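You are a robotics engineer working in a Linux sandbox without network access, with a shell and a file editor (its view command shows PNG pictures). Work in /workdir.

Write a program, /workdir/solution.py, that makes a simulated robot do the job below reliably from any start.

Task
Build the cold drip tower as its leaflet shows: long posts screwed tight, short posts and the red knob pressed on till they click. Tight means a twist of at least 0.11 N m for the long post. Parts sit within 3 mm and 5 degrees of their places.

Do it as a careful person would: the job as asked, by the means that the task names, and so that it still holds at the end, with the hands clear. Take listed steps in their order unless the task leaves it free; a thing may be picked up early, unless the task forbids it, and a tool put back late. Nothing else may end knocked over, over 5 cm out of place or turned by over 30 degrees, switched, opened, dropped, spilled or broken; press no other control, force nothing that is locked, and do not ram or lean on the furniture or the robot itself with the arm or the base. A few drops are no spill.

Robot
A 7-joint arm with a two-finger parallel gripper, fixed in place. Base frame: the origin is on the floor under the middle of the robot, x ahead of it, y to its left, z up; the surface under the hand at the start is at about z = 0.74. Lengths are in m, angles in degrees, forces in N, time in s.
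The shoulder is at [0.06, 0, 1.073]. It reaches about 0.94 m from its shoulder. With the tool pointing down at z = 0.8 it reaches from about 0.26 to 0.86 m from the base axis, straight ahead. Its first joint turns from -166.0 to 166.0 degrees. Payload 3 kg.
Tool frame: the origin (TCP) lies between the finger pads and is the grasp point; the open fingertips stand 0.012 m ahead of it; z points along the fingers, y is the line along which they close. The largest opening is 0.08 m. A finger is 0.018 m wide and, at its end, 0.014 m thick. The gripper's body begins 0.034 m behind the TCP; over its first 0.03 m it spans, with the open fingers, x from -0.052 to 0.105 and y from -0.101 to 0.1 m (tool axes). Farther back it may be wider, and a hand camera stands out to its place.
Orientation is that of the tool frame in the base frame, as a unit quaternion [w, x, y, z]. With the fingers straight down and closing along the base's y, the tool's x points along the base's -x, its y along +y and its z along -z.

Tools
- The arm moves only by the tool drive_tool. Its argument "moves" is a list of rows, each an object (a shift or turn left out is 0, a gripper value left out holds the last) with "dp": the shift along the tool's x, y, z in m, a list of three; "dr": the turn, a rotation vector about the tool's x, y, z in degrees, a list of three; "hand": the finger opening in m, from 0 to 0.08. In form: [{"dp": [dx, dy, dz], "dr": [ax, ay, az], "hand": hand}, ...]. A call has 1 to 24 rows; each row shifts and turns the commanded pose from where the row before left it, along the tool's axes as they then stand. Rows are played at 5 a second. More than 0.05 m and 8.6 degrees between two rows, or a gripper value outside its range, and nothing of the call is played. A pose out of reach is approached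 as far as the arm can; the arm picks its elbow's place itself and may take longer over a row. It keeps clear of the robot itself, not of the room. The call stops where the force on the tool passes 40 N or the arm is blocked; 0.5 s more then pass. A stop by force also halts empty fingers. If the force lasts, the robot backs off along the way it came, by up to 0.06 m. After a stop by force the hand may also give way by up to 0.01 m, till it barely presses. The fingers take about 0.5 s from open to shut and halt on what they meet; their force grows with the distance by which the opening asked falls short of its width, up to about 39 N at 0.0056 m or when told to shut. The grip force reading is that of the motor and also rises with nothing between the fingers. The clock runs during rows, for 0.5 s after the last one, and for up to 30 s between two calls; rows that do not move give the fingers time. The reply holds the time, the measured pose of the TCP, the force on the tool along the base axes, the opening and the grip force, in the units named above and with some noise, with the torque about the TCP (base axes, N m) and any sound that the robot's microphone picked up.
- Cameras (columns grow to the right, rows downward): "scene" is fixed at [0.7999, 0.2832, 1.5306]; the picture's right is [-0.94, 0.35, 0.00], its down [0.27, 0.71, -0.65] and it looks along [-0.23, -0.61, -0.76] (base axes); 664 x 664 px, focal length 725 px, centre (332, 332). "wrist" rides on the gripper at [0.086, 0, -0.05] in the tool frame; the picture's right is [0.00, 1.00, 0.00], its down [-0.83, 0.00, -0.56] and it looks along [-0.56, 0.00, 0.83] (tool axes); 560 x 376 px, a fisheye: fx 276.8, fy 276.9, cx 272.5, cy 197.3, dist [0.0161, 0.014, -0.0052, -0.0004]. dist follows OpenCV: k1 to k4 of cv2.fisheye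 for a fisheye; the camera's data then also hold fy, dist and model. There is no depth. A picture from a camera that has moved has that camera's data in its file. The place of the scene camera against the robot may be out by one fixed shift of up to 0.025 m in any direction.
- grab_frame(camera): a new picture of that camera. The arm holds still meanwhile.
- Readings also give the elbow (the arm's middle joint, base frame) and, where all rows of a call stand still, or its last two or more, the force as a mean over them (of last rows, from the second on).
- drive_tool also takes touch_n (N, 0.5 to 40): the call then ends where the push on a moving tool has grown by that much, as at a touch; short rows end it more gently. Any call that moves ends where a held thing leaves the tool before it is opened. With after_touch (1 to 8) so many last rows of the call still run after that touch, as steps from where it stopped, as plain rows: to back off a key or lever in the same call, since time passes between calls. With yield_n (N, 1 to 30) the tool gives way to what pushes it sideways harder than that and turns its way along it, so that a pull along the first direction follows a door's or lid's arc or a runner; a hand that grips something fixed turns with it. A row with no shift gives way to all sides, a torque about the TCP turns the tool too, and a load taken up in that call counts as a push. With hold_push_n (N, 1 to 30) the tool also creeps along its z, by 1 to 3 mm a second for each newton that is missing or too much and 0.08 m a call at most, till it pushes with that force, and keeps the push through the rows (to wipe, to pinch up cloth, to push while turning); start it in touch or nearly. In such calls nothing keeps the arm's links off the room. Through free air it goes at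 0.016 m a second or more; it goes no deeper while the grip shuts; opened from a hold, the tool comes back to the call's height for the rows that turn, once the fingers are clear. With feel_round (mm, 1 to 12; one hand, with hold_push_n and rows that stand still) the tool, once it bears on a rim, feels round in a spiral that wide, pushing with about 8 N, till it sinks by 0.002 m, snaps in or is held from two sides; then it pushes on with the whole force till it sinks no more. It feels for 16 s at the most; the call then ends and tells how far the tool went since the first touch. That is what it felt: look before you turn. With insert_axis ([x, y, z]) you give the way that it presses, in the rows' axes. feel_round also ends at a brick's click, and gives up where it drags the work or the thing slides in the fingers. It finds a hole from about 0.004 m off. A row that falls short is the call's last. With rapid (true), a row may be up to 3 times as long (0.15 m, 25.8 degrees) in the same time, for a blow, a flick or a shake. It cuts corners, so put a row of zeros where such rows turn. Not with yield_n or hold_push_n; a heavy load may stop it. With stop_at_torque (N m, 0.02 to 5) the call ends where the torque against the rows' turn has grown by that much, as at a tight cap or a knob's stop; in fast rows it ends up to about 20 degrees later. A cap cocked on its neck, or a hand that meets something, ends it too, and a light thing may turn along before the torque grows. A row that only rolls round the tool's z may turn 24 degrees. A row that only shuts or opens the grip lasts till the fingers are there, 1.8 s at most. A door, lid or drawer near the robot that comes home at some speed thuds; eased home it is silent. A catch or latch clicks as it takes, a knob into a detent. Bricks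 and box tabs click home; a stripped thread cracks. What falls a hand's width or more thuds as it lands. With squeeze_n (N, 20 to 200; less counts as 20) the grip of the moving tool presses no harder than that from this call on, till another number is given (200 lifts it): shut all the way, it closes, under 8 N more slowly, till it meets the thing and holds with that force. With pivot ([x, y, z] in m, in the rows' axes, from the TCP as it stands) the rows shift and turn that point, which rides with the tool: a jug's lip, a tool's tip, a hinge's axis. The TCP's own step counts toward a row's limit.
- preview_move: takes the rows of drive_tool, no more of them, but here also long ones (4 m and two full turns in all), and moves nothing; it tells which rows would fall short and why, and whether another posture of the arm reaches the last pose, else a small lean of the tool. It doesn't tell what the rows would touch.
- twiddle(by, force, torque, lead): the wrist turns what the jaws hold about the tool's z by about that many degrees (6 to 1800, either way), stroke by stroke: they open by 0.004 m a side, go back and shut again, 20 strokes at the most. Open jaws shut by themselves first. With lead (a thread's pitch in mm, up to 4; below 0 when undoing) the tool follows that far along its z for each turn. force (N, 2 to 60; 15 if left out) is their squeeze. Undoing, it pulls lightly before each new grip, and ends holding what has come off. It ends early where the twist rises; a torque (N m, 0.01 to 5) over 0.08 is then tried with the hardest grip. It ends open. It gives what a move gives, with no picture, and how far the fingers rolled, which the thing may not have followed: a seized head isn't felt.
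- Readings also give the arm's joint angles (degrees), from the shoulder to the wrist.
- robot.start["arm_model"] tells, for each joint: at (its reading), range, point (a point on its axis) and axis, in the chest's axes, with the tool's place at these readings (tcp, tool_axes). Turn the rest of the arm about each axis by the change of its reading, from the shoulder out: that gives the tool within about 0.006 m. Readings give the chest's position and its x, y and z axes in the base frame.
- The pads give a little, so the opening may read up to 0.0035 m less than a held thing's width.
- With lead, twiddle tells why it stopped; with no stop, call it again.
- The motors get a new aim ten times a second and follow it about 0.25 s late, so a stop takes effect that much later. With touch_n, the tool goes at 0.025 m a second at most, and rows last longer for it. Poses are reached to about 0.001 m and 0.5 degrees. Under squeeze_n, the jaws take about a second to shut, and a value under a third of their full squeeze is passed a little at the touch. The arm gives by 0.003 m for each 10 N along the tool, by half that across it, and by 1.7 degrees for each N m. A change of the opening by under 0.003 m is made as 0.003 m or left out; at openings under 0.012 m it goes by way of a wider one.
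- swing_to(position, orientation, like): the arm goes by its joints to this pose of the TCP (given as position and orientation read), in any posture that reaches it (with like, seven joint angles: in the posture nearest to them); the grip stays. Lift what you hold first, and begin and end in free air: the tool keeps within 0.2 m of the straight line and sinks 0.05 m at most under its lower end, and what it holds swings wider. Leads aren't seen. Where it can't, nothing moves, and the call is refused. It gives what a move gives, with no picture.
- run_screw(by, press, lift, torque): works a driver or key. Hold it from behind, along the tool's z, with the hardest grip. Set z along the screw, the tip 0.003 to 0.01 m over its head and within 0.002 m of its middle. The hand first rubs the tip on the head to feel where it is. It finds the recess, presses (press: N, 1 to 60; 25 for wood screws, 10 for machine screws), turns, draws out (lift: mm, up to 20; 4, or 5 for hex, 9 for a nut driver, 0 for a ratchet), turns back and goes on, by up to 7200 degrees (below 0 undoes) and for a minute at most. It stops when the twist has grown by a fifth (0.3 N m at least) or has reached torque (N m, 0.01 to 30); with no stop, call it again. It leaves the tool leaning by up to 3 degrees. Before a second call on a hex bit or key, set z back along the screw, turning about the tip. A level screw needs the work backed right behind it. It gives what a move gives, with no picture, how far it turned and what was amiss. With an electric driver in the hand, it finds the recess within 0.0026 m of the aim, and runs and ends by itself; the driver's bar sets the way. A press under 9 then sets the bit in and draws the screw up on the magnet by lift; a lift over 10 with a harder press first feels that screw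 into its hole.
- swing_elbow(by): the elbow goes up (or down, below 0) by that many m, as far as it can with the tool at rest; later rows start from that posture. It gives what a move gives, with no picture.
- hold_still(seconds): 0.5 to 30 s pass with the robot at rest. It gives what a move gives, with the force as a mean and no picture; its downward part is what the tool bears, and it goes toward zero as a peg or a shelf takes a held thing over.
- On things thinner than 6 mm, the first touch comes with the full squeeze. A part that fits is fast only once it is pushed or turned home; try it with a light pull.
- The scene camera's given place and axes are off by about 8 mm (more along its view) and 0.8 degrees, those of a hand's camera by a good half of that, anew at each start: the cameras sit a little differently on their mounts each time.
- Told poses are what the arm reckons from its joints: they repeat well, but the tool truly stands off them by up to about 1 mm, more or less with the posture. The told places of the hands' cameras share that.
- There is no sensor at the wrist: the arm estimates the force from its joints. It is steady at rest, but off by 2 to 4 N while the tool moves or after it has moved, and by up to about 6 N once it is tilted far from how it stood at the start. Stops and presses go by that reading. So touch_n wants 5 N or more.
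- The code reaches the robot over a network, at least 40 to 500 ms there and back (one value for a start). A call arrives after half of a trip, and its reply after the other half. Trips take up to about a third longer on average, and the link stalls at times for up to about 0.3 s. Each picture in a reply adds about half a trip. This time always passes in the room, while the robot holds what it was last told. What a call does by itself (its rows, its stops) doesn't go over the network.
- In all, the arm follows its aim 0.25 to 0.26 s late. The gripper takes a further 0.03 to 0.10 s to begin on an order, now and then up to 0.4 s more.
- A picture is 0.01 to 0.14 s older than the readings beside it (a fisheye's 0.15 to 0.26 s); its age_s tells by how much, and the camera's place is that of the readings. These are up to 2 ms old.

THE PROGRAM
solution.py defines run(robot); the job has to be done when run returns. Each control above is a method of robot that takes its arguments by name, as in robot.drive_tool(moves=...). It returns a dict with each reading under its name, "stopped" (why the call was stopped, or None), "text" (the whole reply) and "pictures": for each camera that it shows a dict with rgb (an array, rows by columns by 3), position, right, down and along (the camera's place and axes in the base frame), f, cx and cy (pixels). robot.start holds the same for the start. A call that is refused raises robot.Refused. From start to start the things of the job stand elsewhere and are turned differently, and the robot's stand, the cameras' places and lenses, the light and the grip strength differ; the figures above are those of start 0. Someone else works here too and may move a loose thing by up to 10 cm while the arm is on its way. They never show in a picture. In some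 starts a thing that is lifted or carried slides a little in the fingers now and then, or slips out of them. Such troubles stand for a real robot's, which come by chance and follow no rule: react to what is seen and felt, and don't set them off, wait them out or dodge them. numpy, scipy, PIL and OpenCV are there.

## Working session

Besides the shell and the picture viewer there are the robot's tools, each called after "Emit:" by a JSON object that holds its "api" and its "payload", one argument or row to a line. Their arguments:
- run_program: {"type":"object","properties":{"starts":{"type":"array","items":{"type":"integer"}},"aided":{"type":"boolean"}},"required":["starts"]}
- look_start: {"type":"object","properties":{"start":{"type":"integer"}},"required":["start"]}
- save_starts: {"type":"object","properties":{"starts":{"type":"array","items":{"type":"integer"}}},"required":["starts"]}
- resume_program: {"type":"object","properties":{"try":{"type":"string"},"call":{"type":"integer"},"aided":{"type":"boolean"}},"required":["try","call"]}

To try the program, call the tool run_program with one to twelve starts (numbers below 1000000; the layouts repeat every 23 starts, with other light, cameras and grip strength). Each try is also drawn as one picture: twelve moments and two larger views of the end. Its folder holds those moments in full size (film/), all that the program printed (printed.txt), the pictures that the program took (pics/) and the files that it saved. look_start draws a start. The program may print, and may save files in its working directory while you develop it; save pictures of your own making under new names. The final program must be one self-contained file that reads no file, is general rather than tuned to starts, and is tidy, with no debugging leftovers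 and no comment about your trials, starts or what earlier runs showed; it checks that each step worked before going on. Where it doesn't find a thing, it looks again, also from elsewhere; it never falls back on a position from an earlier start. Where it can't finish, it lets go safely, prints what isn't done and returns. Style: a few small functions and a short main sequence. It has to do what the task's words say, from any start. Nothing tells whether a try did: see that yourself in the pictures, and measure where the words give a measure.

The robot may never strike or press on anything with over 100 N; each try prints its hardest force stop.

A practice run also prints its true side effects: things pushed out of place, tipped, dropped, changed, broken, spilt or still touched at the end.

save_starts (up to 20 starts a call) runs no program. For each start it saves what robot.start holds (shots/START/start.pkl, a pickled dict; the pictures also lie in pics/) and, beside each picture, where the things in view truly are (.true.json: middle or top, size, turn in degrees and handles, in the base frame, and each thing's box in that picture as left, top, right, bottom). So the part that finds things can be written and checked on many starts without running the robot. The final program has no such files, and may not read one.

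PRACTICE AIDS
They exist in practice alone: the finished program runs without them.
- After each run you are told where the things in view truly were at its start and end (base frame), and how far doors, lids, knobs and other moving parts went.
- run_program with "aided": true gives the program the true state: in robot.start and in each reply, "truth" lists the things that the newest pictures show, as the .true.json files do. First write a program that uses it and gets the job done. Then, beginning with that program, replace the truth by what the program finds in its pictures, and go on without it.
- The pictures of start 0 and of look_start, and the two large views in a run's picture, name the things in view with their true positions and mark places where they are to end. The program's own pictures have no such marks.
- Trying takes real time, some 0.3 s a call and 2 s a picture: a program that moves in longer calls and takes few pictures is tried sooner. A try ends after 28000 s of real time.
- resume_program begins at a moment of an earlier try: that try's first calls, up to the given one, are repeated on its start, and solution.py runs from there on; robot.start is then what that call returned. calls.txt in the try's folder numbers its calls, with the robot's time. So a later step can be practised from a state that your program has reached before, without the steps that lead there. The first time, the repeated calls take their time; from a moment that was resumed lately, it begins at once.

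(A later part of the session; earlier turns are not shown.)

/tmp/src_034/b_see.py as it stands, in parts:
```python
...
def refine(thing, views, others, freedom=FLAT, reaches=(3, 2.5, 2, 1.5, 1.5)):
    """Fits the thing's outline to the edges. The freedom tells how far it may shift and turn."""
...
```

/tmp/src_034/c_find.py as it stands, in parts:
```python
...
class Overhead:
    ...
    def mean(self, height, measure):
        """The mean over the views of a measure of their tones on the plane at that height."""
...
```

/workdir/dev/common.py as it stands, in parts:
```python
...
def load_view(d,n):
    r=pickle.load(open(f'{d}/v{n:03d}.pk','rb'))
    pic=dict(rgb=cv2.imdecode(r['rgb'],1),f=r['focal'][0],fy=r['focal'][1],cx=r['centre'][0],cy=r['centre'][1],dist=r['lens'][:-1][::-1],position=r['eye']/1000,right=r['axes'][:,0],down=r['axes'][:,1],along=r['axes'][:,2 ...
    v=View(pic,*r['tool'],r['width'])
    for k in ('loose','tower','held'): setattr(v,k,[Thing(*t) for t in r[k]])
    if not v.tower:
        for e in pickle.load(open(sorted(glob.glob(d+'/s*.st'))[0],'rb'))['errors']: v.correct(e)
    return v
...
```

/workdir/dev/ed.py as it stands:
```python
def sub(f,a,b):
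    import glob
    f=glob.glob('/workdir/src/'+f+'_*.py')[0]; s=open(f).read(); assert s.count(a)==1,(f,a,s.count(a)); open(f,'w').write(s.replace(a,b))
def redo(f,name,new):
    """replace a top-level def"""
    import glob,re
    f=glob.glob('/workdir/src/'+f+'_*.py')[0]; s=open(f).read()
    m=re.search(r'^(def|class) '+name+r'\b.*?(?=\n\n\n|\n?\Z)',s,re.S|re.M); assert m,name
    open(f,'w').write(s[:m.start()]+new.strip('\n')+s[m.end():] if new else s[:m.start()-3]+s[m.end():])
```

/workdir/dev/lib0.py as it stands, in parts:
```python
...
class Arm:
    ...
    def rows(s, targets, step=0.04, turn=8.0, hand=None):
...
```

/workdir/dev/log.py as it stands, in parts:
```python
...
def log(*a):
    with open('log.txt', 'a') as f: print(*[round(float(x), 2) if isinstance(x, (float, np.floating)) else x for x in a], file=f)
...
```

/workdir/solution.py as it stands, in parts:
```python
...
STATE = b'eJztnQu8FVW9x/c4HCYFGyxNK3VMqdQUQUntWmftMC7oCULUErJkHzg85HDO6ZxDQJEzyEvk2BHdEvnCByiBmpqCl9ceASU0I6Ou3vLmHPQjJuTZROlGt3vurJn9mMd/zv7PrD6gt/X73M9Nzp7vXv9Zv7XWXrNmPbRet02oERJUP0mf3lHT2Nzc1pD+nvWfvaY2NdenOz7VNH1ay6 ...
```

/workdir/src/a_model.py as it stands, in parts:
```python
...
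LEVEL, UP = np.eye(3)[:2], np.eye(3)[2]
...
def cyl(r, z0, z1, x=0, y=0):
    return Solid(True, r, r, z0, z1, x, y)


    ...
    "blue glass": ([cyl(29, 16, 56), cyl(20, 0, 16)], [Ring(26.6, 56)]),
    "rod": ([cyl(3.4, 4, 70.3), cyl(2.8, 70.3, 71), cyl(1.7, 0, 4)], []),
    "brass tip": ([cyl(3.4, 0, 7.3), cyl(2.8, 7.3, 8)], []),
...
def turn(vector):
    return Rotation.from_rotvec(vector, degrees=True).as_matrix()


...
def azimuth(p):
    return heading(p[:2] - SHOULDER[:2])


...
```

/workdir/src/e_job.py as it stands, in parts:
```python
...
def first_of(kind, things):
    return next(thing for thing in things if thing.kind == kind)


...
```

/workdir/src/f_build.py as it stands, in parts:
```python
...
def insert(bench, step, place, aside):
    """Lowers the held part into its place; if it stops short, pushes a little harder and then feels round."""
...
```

```bash
cd /workdir && python - <<'E'
import sys; sys.path.insert(0,'dev')
from ed import *
sub('a','''"rod": ([cyl(3.4, 4, 70.3), cyl(2.8, 70.3, 71), cyl(1.7, 0, 4)], []),''','''"rod": ([cyl(3.4, 4, 71), cyl(1.7, 0, 4)], []),''')
E
cd dev && cat > stack.py <<'E'
from common import *
import re
np.set_printoptions(precision=1,sign=' ',floatmode='fixed')
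F=(3,3,.01,.01,.01,1); rows=[]
for f in sorted(sum([glob.glob('/workdir/runs/%s*/log.txt'%r) for r in sys.argv[1:]],[])):
    s=open(f).read(); d=f[:-8]; V={}
    for m in re.finditer(r'STATE call \d+ (.*?) real(.*?)(?=== STATE)',s,re.S):
        k=re.findall(r'view (\d+)\n  tower.*\n  placed',m[2])
        if k: V[m[1]]=int(k[-1])
    if 'knob' not in V or 'large shelf' not in V: continue
    def fit(step,*kinds):
        v=load_view(d,V[step]); out=[]
        for k in kinds:
            t=first_of(k,v.tower); out.append(refine(t,[v],[o for o in v.tower if o is not t],F,(6,5,4,3,2,2)).thing.pos)
        return ((out[1]-out[0])@turn(UP*azimuth(out[0])))[:2]
    r=[fit('large shelf','base','large shelf'),fit('small shelf','large shelf','small shelf'),fit('blue glass','small shelf','blue glass'),fit('rod','large shelf','blue glass'),fit('lid','large shelf','small shelf'),fit('lid','large shelf','lid'),fit('knob','large shelf','small shelf'),fit('knob','large shelf','lid'),fit('knob','large shelf','knob')]
    rows.append(r); print(d[-3:],*r)
print('    ls-base    ss-ls      blue-ss   |rod: blue-ls |lid: ss-ls  lid-ls |knob: ss-ls   lid-ls   knob-ls'); print('avg',*np.mean(rows,0)); print('std',*np.std(rows,0))
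E
python stack.py 032 033 034
```

```text
301 [ 0.1  0.5] [ 0.4  0.3] [ 0.7  0.4] [ 1.3  0.9] [ 0.4  0.7] [ 0.5  0.7] [ 0.2  0.1] [ 0.1  0.5] [ 1.8  2.1]
400 [-0.3 -0.7] [ 0.3 -0.5] [ 0.6  0.7] [ 1.4  0.9] [ 2.0  2.4] [ 1.7  3.5] [-0.6  1.6] [-1.8  2.9] [-0.7  3.7]
401 [ 0.8  0.4] [ 0.2  0.6] [ 0.1  0.5] [ 1.0  1.2] [ 0.2  0.5] [ 0.0  0.0] [ 0.2  0.5] [-0.2  1.0] [ 1.2  2.6]
402 [-0.2  0.1] [ 0.1  0.5] [ 0.5  0.6] [ 1.6  1.1] [ 1.4  2.0] [ 2.6  2.6] [ 1.4  2.6] [ 1.6  3.2] [ 2.6  4.3]
403 [-0.3 -0.4] [-0.5  0.1] [ 0.1  0.9] [-0.0  1.0] [-0.4  0.0] [-0.7  1.2] [ 0.5 -0.7] [ 2.0 -2.0] [ 2.8 -0.2]
404 [ 0.9  0.3] [-0.4  0.3] [ 0.3  0.5] [-0.0 -0.8] [-0.6 -0.5] [-0.6 -1.3] [-1.0 -1.4] [-2.1 -2.4] [ 0.1 -0.6]
405 [-0.0  0.7] [ 0.1  0.2] [ 0.2  0.6] [ 1.1  1.5] [ 0.6  0.7] [ 2.1  1.2] [ 0.7  0.6] [ 0.4  0.6] [ 2.0  2.4]
406 [-0.2  0.6] [ 0.1 -0.2] [ 0.9  0.3] [-1.1 -1.5] [ 0.1  0.5] [-1.6 -0.3] [ 0.1  0.7] [-0.1  0.2] [ 0.3  1.4]
407 [-0.2  0.2] [-0.1 -0.2] [-0.1  0.6] [ 1.2  0.2] [ 0.6 -0.6] [ 1.8 -0.5] [ 0.6 -0.5] [ 0.3 -0.4] [ 1.4  1.0]
408 [-0.0 -0.4] [ 0.6 -0.5] [ 0.3  0.5] [ 1.2 -0.6] [ 0.3 -1.1] [ 0.5 -0.6] [ 0.3 -1.3] [ 0.4 -1.4] [ 2.0 -0.3]
409 [-0.1  0.4] [-0.1  0.0] [ 0.3  0.1] [ 0.1 -0.1] [-0.2 -0.1] [-0.1 -0.7] [-0.6 -0.1] [-0.1 -1.0] [ 0.7  0.9]
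410 [ 0.5  0.1] [-0.2 -0.4] [ 0.4 -0.2] [ 1.0 -0.8] [ 0.2 -0.6] [ 1.2 -1.4] [ 2.8  2.1] [ 3.2  1.1] [ 4.9  2.5]
411 [-0.1  0.1] [ 0.1  0.2] [ 0.9  0.2] [ 1.7 -0.2] [ 0.4 -0.2] [ 1.7  0.6] [ 0.4 -0.2] [ 0.8  0.3] [ 2.8  1.3]
412 [-0.2  0.6] [-0.3  0.7] [ 0.8  0.6] [-0.9 -2.3] [-0.4  0.1] [ 0.4  0.6] [-0.4  0.0] [-0.8 -0.3] [ 0.3  1.9]
414 [-0.2  0.0] [ 0.3 -0.1] [-0.0  0.4] [ 0.9 -0.0] [ 0.1 -0.6] [ 0.2 -1.6] [ 0.7 -1.0] [ 0.0 -1.4] [ 1.6  0.2]
415 [-0.1 -0.1] [ 0.5 -0.4] [ 0.1  0.5] [ 1.0  1.0] [ 0.7 -0.3] [ 1.1  1.1] [ 0.6 -0.4] [ 0.1  0.6] [ 1.9  1.3]
417 [-0.3 -0.5] [-0.2 -0.3] [-0.1  0.2] [ 2.1  3.4] [ 0.8  2.9] [ 0.3  4.1] [ 0.6 -0.4] [ 1.8 -2.0] [ 3.0 -0.2]
    ls-base    ss-ls      blue-ss   |rod: blue-ls |lid: ss-ls  lid-ls |knob: ss-ls   lid-ls   knob-ls
avg [ 0.0  0.1] [ 0.0  0.0] [ 0.3  0.4] [ 0.8  0.3] [ 0.3  0.3] [ 0.7  0.6] [ 0.4  0.1] [ 0.3 -0.0] [ 1.7  1.4]
std [ 0.4  0.4] [ 0.3  0.4] [ 0.3  0.3] [ 0.9  1.3] [ 0.6  1.1] [ 1.1  1.6] [ 0.8  1.1] [ 1.3  1.5] [ 1.3  1.4]
```

```bash
cd /workdir && for r in 032_start403 034_start417 032_start400 032_start404 033_start409; do echo "# $r"; awk '/STATE.* knob/{f=1} f&&/^bring/{g=1} g' runs/$r/log.txt | tail -n 16 | grep -vE "view|STATE|grip|swing" | sed -E "s/drive \{'moves': //; s/stopped in row ([0-9]+).*/r\1/" | cut -c1-110; done; grep -c "TOP PRESS" runs/03[2-4]*/log.txt | cut -d: -f2 | tr '\n' ' '
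```

```text
# 032_start403
bring [  22.1  667.3 1016.7   46.9   -0.     0. ] 5.68
  tower 0.66 [ 0.1 -0. ] 0.06
  carrier 0.42 [-0. -0.]
  rod top 0.38 0.25 [-0.4  1.3  0. ]
    #434 t1165 13, 'touch_n': 6} [ 678.5  252.  1019.1] F [1.0, 0.3, 0.8] w 21.0  r10
  down [0.3 0.7 2.7]
    #435 t1169 14, 'touch_n': 28} [ 677.6  251.6 1016.5] F [-0.3, -0.6, 3.1] w 21.0 SNAP r12
    #436 t1170 2} [ 677.8  251.7 1015.1] F [-0.1, -0.2, 0.0] w 33.0  
  tower 0.66 [ 1.  -0.3] -0.35
  placed 0.69 [2.1 0.4 0.1] 0.14
# 034_start417
bring [  17.1  642.4 1016.4   48.2   -0.    -0.1] 5.35
  tower 0.53 [-0.1  0.4] -0.25
  carrier 0.43 [-0.3  0.3]
  rod top 0.24 0.24 [-0.6  1.   0. ]
    #409 t1072 13, 'touch_n': 6} [ 673.7  190.2 1018.9] F [0.7, -0.4, 2.2] w 21.1  r11
  down [0.5 0.2 2.9]
    #410 t1075 14, 'touch_n': 28} [ 673.2  190.  1016.4] F [0.3, 0.0, 4.0] w 20.9 SNAP r12
    #411 t1076 2} [ 673.3  190.3 1015.6] F [0.9, 0.6, 0.5] w 32.9  
  tower 0.52 [ 0.9 -0.5] -0.13
  placed 0.62 [2.2 0.6 0.1] 0.09
# 032_start400
bring [   7.   676.5 1016.    42.5    0.3   -0.1] 4.91
  tower 0.48 [0.1 0. ] -0.06
  carrier 0.32 [-0.2  0.1]
  rod top 0.42 0.42 [-0.3  1.3  0. ]
    #419 t1008 13, 'touch_n': 6} [ 732.7   83.2 1018.5] F [0.7, -0.8, 2.1] w 20.6  r11
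  down [1.2 0.9 2.4]
    #420 t1011 14, 'touch_n': 28} [ 730.8   83.2 1016.7] F [0.5, -0.7, 4.9] w 20.6 SNAP r12
    #421 t1012 2} [ 730.9   83.1 1015.6] F [0.9, -0.5, 1.4] w 32.6  
  tower 0.52 [-1.8  0.9] 0.28
  placed 0.6 [-0.5  1.4  0. ] 0.07
# 032_start404
bring [  21.1  604.8 1016.2   45.2   -0.1    0.5] 5.05
  tower 0.53 [-0.  -0.2] 0.08
  carrier 0.15 [ 0. -0.]
  rod top 0.37 0.28 [ 1.3 -0.4  0. ]
    #469 t1163 13, 'touch_n': 6} [ 625.4  217.7 1018.8] F [-0.8, -1.4, 2.2] w 20.9  r11
  down [1.2 0.3 2.4]
    #470 t1166 14, 'touch_n': 28} [ 624.9  217.4 1013.6] F [-0.8, -0.4, 0.9] w 20.9 SNAP r12
    #471 t1168 2} [ 624.3  217.  1015. ] F [-0.4, -0.2, 0.3] w 32.8  
  tower 0.52 [0. 0.] -0.23
  placed 0.58 [0.6 0.5 0. ] 0.02
# 033_start409
  shut 0.75 [-0.4  0.6  0. ]
bring [  -6.2  611.4 1016.8   49.4   -0.1    0.2] 5.74
  tower 0.57 [0.1 0.1] 0.08
  carrier 0.41 [0. 0.]
  rod top 0.44 0.26 [1.1 0.2 0. ]
    #467 t1080 13, 'touch_n': 6} [ 668.7  -65.5 1019.5] F [1.8, 0.4, 1.9] w 20.8  r10
  down [ 0.8 -0.1  2.5]
    #468 t1082 14, 'touch_n': 28} [ 668.2  -65.8 1017.3] F [-0.4, -0.5, 4.3] w 20.8 SNAP r11
    #469 t1084 2} [ 668.   -65.6 1016.5] F [2.0, -0.2, 1.3] w 32.8  
  tower 0.6 [-0.1 -0.2] -0.02
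  placed 0.62 [1.  0.8 0.2] 0.05
0 0 0 0 0 0 0 0 0 0 0 0 0 0 0 0 0 0 
```

```bash
cd /workdir && wc -l src/*.py && cat src/f_build.py
```

```text
  248 src/a_model.py
  246 src/b_see.py
  287 src/c_find.py
  221 src/d_arm.py
  514 src/e_job.py
  319 src/f_build.py
 1835 total


# ---------------------------------------------------------------- the tower

# The leaflet's steps: the part, what it goes on, where on that, and how far it goes in.
Step = namedtuple("Step", "kind carrier offset depth")
STEPS = [
    Step("coaster", "base", (0, 0, 22), 14),
    Step("carafe", "base", (0, 0, 30), 6),
    Step("collar", "carafe", (0, 0, 54), 6),
    *[Step("long post", "base", (x, y, 22), 11) for x, y in LONG_AT],
    Step("large shelf", "base", (0, 0, 127), 14),
    Step("amber glass", "large shelf", (0, 0, -10), 20),
    Step("filter", "amber glass", (0, 0, 4), 52),
    Step("spreader", "amber glass", (0, 0, 50), 6),
    *[Step("short post", "large shelf", (x, y, 10), 11) for x, y in SHORT_AT],
    Step("small shelf", "large shelf", (0, 0, 74), 14),
    Step("blue glass", "small shelf", (0, 0, -6), 16),
    Step("rod", "blue glass", (0, 0, 4.3), 52),
    Step("lid", "blue glass", (0, 0, 50), 24),
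    Step("knob", "rod", (0, 0, 61.7), 9),
]
# How far above its place a part may still be once it is in: a thread or a snap holds it up, or the ring stops the fingers.
SLACK = {"coaster": 13.8, "long post": 6.5, "short post": 5, "knob": 4.5}
GLASSES = "carafe", "amber glass", "blue glass"


def place_of(step, tower):
    return Thing(step.kind, first_of(step.carrier, tower).world(step.offset), tower[0].rot)


def next_step(bench):
    return STEPS[len(bench.tower) - 1]


def follow_tower(bench, view):
    """Brings the tower's place up to date from its topmost board; tells whether the picture shows it there."""
    board = [part for part in bench.tower if not part.round][-1]
    others = bench.others(board) + ([bench.carried()] if bench.held else [])
    fit = refine(board, [view], neighbours(board, others), (2, 2, 0.01, 0.01, 0.01, 1), (4, 3, 2, 2))
    wide = examine(board, [view], others, 9, 9, 0.5)
    fit = wide if wide.score > fit.score + 0.05 else fit
    log("  tower", fit.score, fit.thing.pos[:2] - board.pos[:2], turn_between(board.rot, fit.thing.rot)[2])  #DEV
    if fit.score > 1.5 * SURE:
        shift_tower(bench, board.at(board.pos), fit.thing)
    return fit.score > 1.5 * SURE


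def shift_tower(bench, old, new):
    for part in bench.tower:
        part.take_place(part.moved_with(old, new))


def find_tower(bench):
    """Looks for the tower from several sides."""
    base = bench.tower[0]
    views = look_around(bench, (base.pos + bench.tower[-1].pos) / 2, 270, (-45, 45, 135))
    overhead = Overhead(views, base.pos, 200)
    fit = max((examine(guess, views, bench.others(base), 9) for guess in [base] + overhead.standing("base")[:3]),
              key=lambda f: f.score)
    log("  TOWER AGAIN", fit.score, fit.thing.pos - base.pos)  #DEV
    if fit.score < SURE:
        raise Trouble("the base is not to be seen")
    spin = (turn_between(base.rot, fit.thing.rot)[2] + 45) % 90 - 45
    shift_tower(bench, base.at(base.pos), Pose(fit.thing.pos, base.rot @ turn(UP * spin)))


def fetch(bench, kind):
    """Takes a part of that kind with the hand upright; what can only be had aslant is first moved to a free spot."""
    def awkwardness(part):
        pose = choose_grasp(part, bench.obstacles(part))
        if bench.tower[0].distance(np.r_[part.middle[:2], TABLE]) < 0:
            return -99
        return tilt_of(pose) - min(20, *clearance([pose], hand_points(40), bench.obstacles(part))) if pose else 99

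    part = min((part for part in bench.loose if part.kind == kind), key=awkwardness)
    for _ in range(4):
        take(bench, part)
        if bench.grip.lean > 177 - SLANT[kind] and by_its_body(part, bench.arm):
            return part
        set_down(bench)
    raise Trouble(f"the {kind} cannot be taken upright")


def check_rod(bench):
    """Measures the rod from two sides. If it leans too much to take the lid, it has to be put in afresh."""
    rod = bench.tower[-1]
    views = look_around(bench, rod.middle, 150, (0, 90))
    follow_tower(bench, views[-1])
    fit = refine(rod, views, [], (2, 2, 0.1, 3, 3, 0.01), (7, 7, 5, 4, 3, 2, 2))
    log("  rod", fit.score, fit.thing.pos - rod.pos, tip_of(fit.thing).pos - tip_of(rod).pos, fit.thing.lean)  #DEV
    if fit.score < 2 * SURE or fit.thing.lean > 1.6:
        bench.done.pop()
        bench.loose.append(bench.tower.pop())
        find_again(bench, rod)
        raise Trouble("the rod leans")
    rod.take_place(fit.thing)


def rod_top(bench, view):
    """Where the top of the rod is; it has some play."""
    top, others = tip_of(first_of("rod", bench.tower)), [bench.carried()]
    fit = refine(slide([top], [view], others, lattice(1.3, 0.4, *LEVEL)), [view], others)
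    log("  rod top", fit.score, fit.thing.pos - top.pos)  #DEV
    return fit.thing.pos if fit.score > 1.5 * SURE else top.pos


def aim(bench, step):
    """Holds the part over its place and measures both in one picture; gives the place, and how far aside to enter."""
    carrier, on_rod = first_of(step.carrier, bench.tower), step.kind in ("lid", "knob")
    place = bring(bench, [place_of(step, bench.tower)], step.depth + 20 + 22 * on_rod, carrier)
    view, before = bench.arm.look(), carrier.at(carrier.pos)
    measure_grip(bench, view)
    allowed = 3 + SLANT[step.kind] if step.kind in FASTEN else 12
    if bench.grip.lean < 180 - allowed or not by_its_body(bench.held, bench.arm):
        raise Trouble(f"the {step.kind} hangs badly in the fingers")
    if not follow_tower(bench, view):
        raise Trouble("the tower is not where it was")
    if carrier.round:
        others = bench.others(carrier) + [bench.carried()]
        fit = refine(carrier, [view], others, (0.3, 0.3, 0.01, 0.01, 0.01, 0.01), (3, 2, 2))
        log("  carrier", fit.score, fit.thing.pos[:2] - carrier.pos[:2])  #DEV
        carrier.take_place(fit.thing)
    place = place.moved_with(before, carrier)
    return place, (rod_top(bench, view) - place.pos) * [1, 1, 0] if on_rod else np.zeros(3)


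def insert(bench, step, place, aside):
    """Lowers the held part into its place; if it stops short, pushes a little harder and then feels round."""
    def seated():
        log("  down", bench.carried().pos - place.pos)  #DEV
        return arm.clicked or bench.carried().pos[2] - place.pos[2] < SLACK.get(step.kind, 3.3)

    arm, arm.clicked = bench.arm, False
    entry = place.at(place.pos + aside * (step.depth + 16) / (step.depth + 8))
    arm.move(raised(bench.tool_for(entry), step.depth + 8), step=4)
    for force in (6, 8):
        arm.feel_to(Pose(arm.pose.pos + place.pos - bench.carried().pos - UP * 8, arm.pose.rot), force)
        check_grip(bench)
        if seated():
            return
    log("  FELT")  #DEV
    arm.follow([arm.pose] * 5, hold_push_n=8, feel_round=3, insert_axis=(-arm.pose.rot[2]).tolist())
    check_grip(bench)
    if not seated():
        raise Trouble(f"the {step.kind} does not go into its place")


def screw_tight(arm, place):
    """Turns a long post till it holds against the twist asked; tells whether it did."""
    for _ in range(4):
        arm.call("twiddle", by=1440, force=15, torque=0.16, lead=1.0)
        log("  rolled", arm.reply.get("fingers rolled"))  #DEV
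        if "torque asked" in (arm.reply["stopped"] or ""):
            return True
    return False


def press_home(arm, place):
    """Presses a part on by its sides and, failing that, with the fingertips on its top; tells whether it clicked."""
    if not arm.clicked:
        arm.press(28)
    if not arm.clicked:
        top = place.solids[0].z1 if place.kind == "short post" else place.height
        arm.jaws(GRIPS[place.kind][1] + 10)
        arm.move(Pose(place.pos + UP * (top + 19), arm.pose.rot), step=6, still=2)
        arm.jaws(9)
        arm.press(35)
        log("  TOP PRESS")  #DEV
        arm.move(raised(arm.pose, 6))
    return arm.clicked


FASTEN = {"long post": screw_tight, "short post": press_home, "knob": press_home}


def matches(part, place):
    askew = 0 if part.round else abs((turn_between(place.rot, part.rot)[2] + 45) % 90 - 45)
    return length(part.middle - place.middle) < 3 and max(part.lean, askew) < 5


def sits(bench, step, part, views):
    """Whether the pictures show the part in its place. A glass has play in its seat, so it is noted where it is seen."""
    place, carrier = place_of(step, bench.tower), first_of(step.carrier, bench.tower)
    others = [other for other in bench.others(part) if other is not carrier]
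    fit = refine(place, views, others, (1, 1, 0.3, 0.5, 0.5, 1), (4, 3, 2, 2))
    log("  placed", fit.score, fit.thing.middle - place.middle, fit.thing.lean)  #DEV
    seen = fit.score > SURE and matches(fit.thing, place)
    play = (fit.thing.middle - place.middle) * [1, 1, 0]
    part.take_place(place.at(place.pos + play) if seen and step.kind in GLASSES else place)
    return seen


def confirm(bench, step, part):
    """Checks that the part sits in its place: in one picture, or in doubt from all round."""
    view = bench.arm.look()
    follow_tower(bench, view)
    if not sits(bench, step, part, [view]):
        log("  DOUBT")  #DEV
        bench.arm.jaws(80)
        return sits(bench, step, part, look_around(bench, part.middle, 150, (-60, 45, 150)))
    return True


def recover(bench):
    """After a mishap: stands a part that is still held on the table, or finds the one that fell."""
    arm = bench.arm
    if holds(bench):
        arm.move(within_reach(raised(arm.pose, 70)), step=10)
        set_down(bench)
        find_tower(bench)
    elif bench.held:
        bench.lost = bench.held
        let_go(bench)
    else:
        arm.jaws(max(30, arm.width + 8))
        arm.move(within_reach(raised(arm.pose, 70)), step=15)
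    if bench.lost:
        find_again(bench, bench.lost)


def clear_way(bench):
    """Moves aside the parts that would be hard to get at by their turn, unless the next few steps make that easier."""
    tower = list(bench.tower)
    for step in STEPS[len(tower) - 1:]:
        tower.append(place_of(step, tower))
    order = [part.kind for part in tower]

    def grasp_after(part, count):
        waiting = [t for t in bench.loose if t is not part and t.kind not in order[:count]]
        return choose_grasp(part, tower[:count] + waiting + bench.fixed, 8)

    for part in sorted(bench.movable(), key=lambda t: -t.height):
        its_turn = order.index(part.kind) + LOOKS[part.kind].count - 1
        late = grasp_after(part, its_turn)
        if late and tilt_of(late) < 25:
            continue
        now = choose_grasp(part, bench.obstacles(part), 8)
        if late and (not now or tilt_of(now) > tilt_of(late) - 15):
            continue
        if now or not grasp_after(part, min(its_turn, len(bench.tower) + 4)):
            log("CLEAR", part.kind)  #DEV
            take(bench, part)
            set_down(bench)


def mount(bench, step):
    """One step of the leaflet. A part counts to the tower as soon as it is in, so that nothing fast is pulled at."""
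    if step.kind == "lid":
        check_rod(bench)
    place = place_of(step, bench.tower)
    part = next((t for t in bench.loose if t.kind == step.kind and matches(t, place)), None)
    if part is None or step.kind in (*FASTEN, "rod"):
        part = fetch(bench, step.kind)
        place, aside = aim(bench, step)
        insert(bench, step, place, aside)
    bench.loose.remove(part)
    bench.tower.append(part)
    part.take_place(place)
    bench.held = None
    fast = step.kind in FASTEN and FASTEN[step.kind](bench.arm, place)
    draw_back(bench.arm, step.kind)
    if not confirm(bench, step, part) and not fast:
        bench.loose.append(bench.tower.pop())
        find_again(bench, part)
        raise Trouble(f"the {step.kind} did not stay in its place")
    if fast or step.kind not in FASTEN:
        bench.done.append(step)


def attempt(bench, action, *arguments):
    """Does the action and tells whether it worked; after a mishap it frees the hand again."""
    try:
        action(bench, *arguments)
        return True
    except Trouble as trouble:
        log("  TROUBLE", trouble)  #DEV
        print(f"A mishap: {trouble}.")
    if action is not recover and not any(attempt(bench, recover) for _ in range(3)):
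        raise Trouble("a mishap could not be made good")
    return False


def build(bench):
    """Goes through the leaflet; a step that goes wrong is begun afresh."""
    tries = Counter()
    while len(bench.tower) <= len(STEPS):
        step = next_step(bench)
        save_state(bench, step.kind)  #DEV
        tries[step] += 1
        if tries[step] > 7:
            raise Trouble(f"the {step.kind} could not be put in")
        if tries[step] == 1 and len(bench.tower) in (1, 4, 8, 12) and not attempt(bench, clear_way):
            attempt(bench, clear_way)
        attempt(bench, mount, step)


def stand_back(bench):
    """Lowers what is still held till it bears, lets go, and takes the hand away from the work."""
    arm = bench.arm
    with suppress(Trouble):
        if holds(bench):
            arm.feel_to(Pose(np.r_[arm.pose.pos[:2], TABLE], arm.pose.rot))
            let_go(bench)
        bench.travel(Pose(polar(bench.middle, 370, 1080), frame(bench.middle)))


def run(robot):
    bench = Bench(robot)
    if STATE: globals()["survey"] = lambda b: (load_state(b, STATE), b.done.extend(STEPS[:len(b.tower) - 1]))  #DEV
    try:
        survey(bench)
        build(bench)
    except Trouble as trouble:
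        print(f"Stopped, as {trouble}.")
    save_state(bench, "end")  #DEV
    stand_back(bench)
    left = [step.kind for step in STEPS if step not in bench.done]
    print(f"Not done: {', '.join(left)}." if left else "The tower is built.")
```

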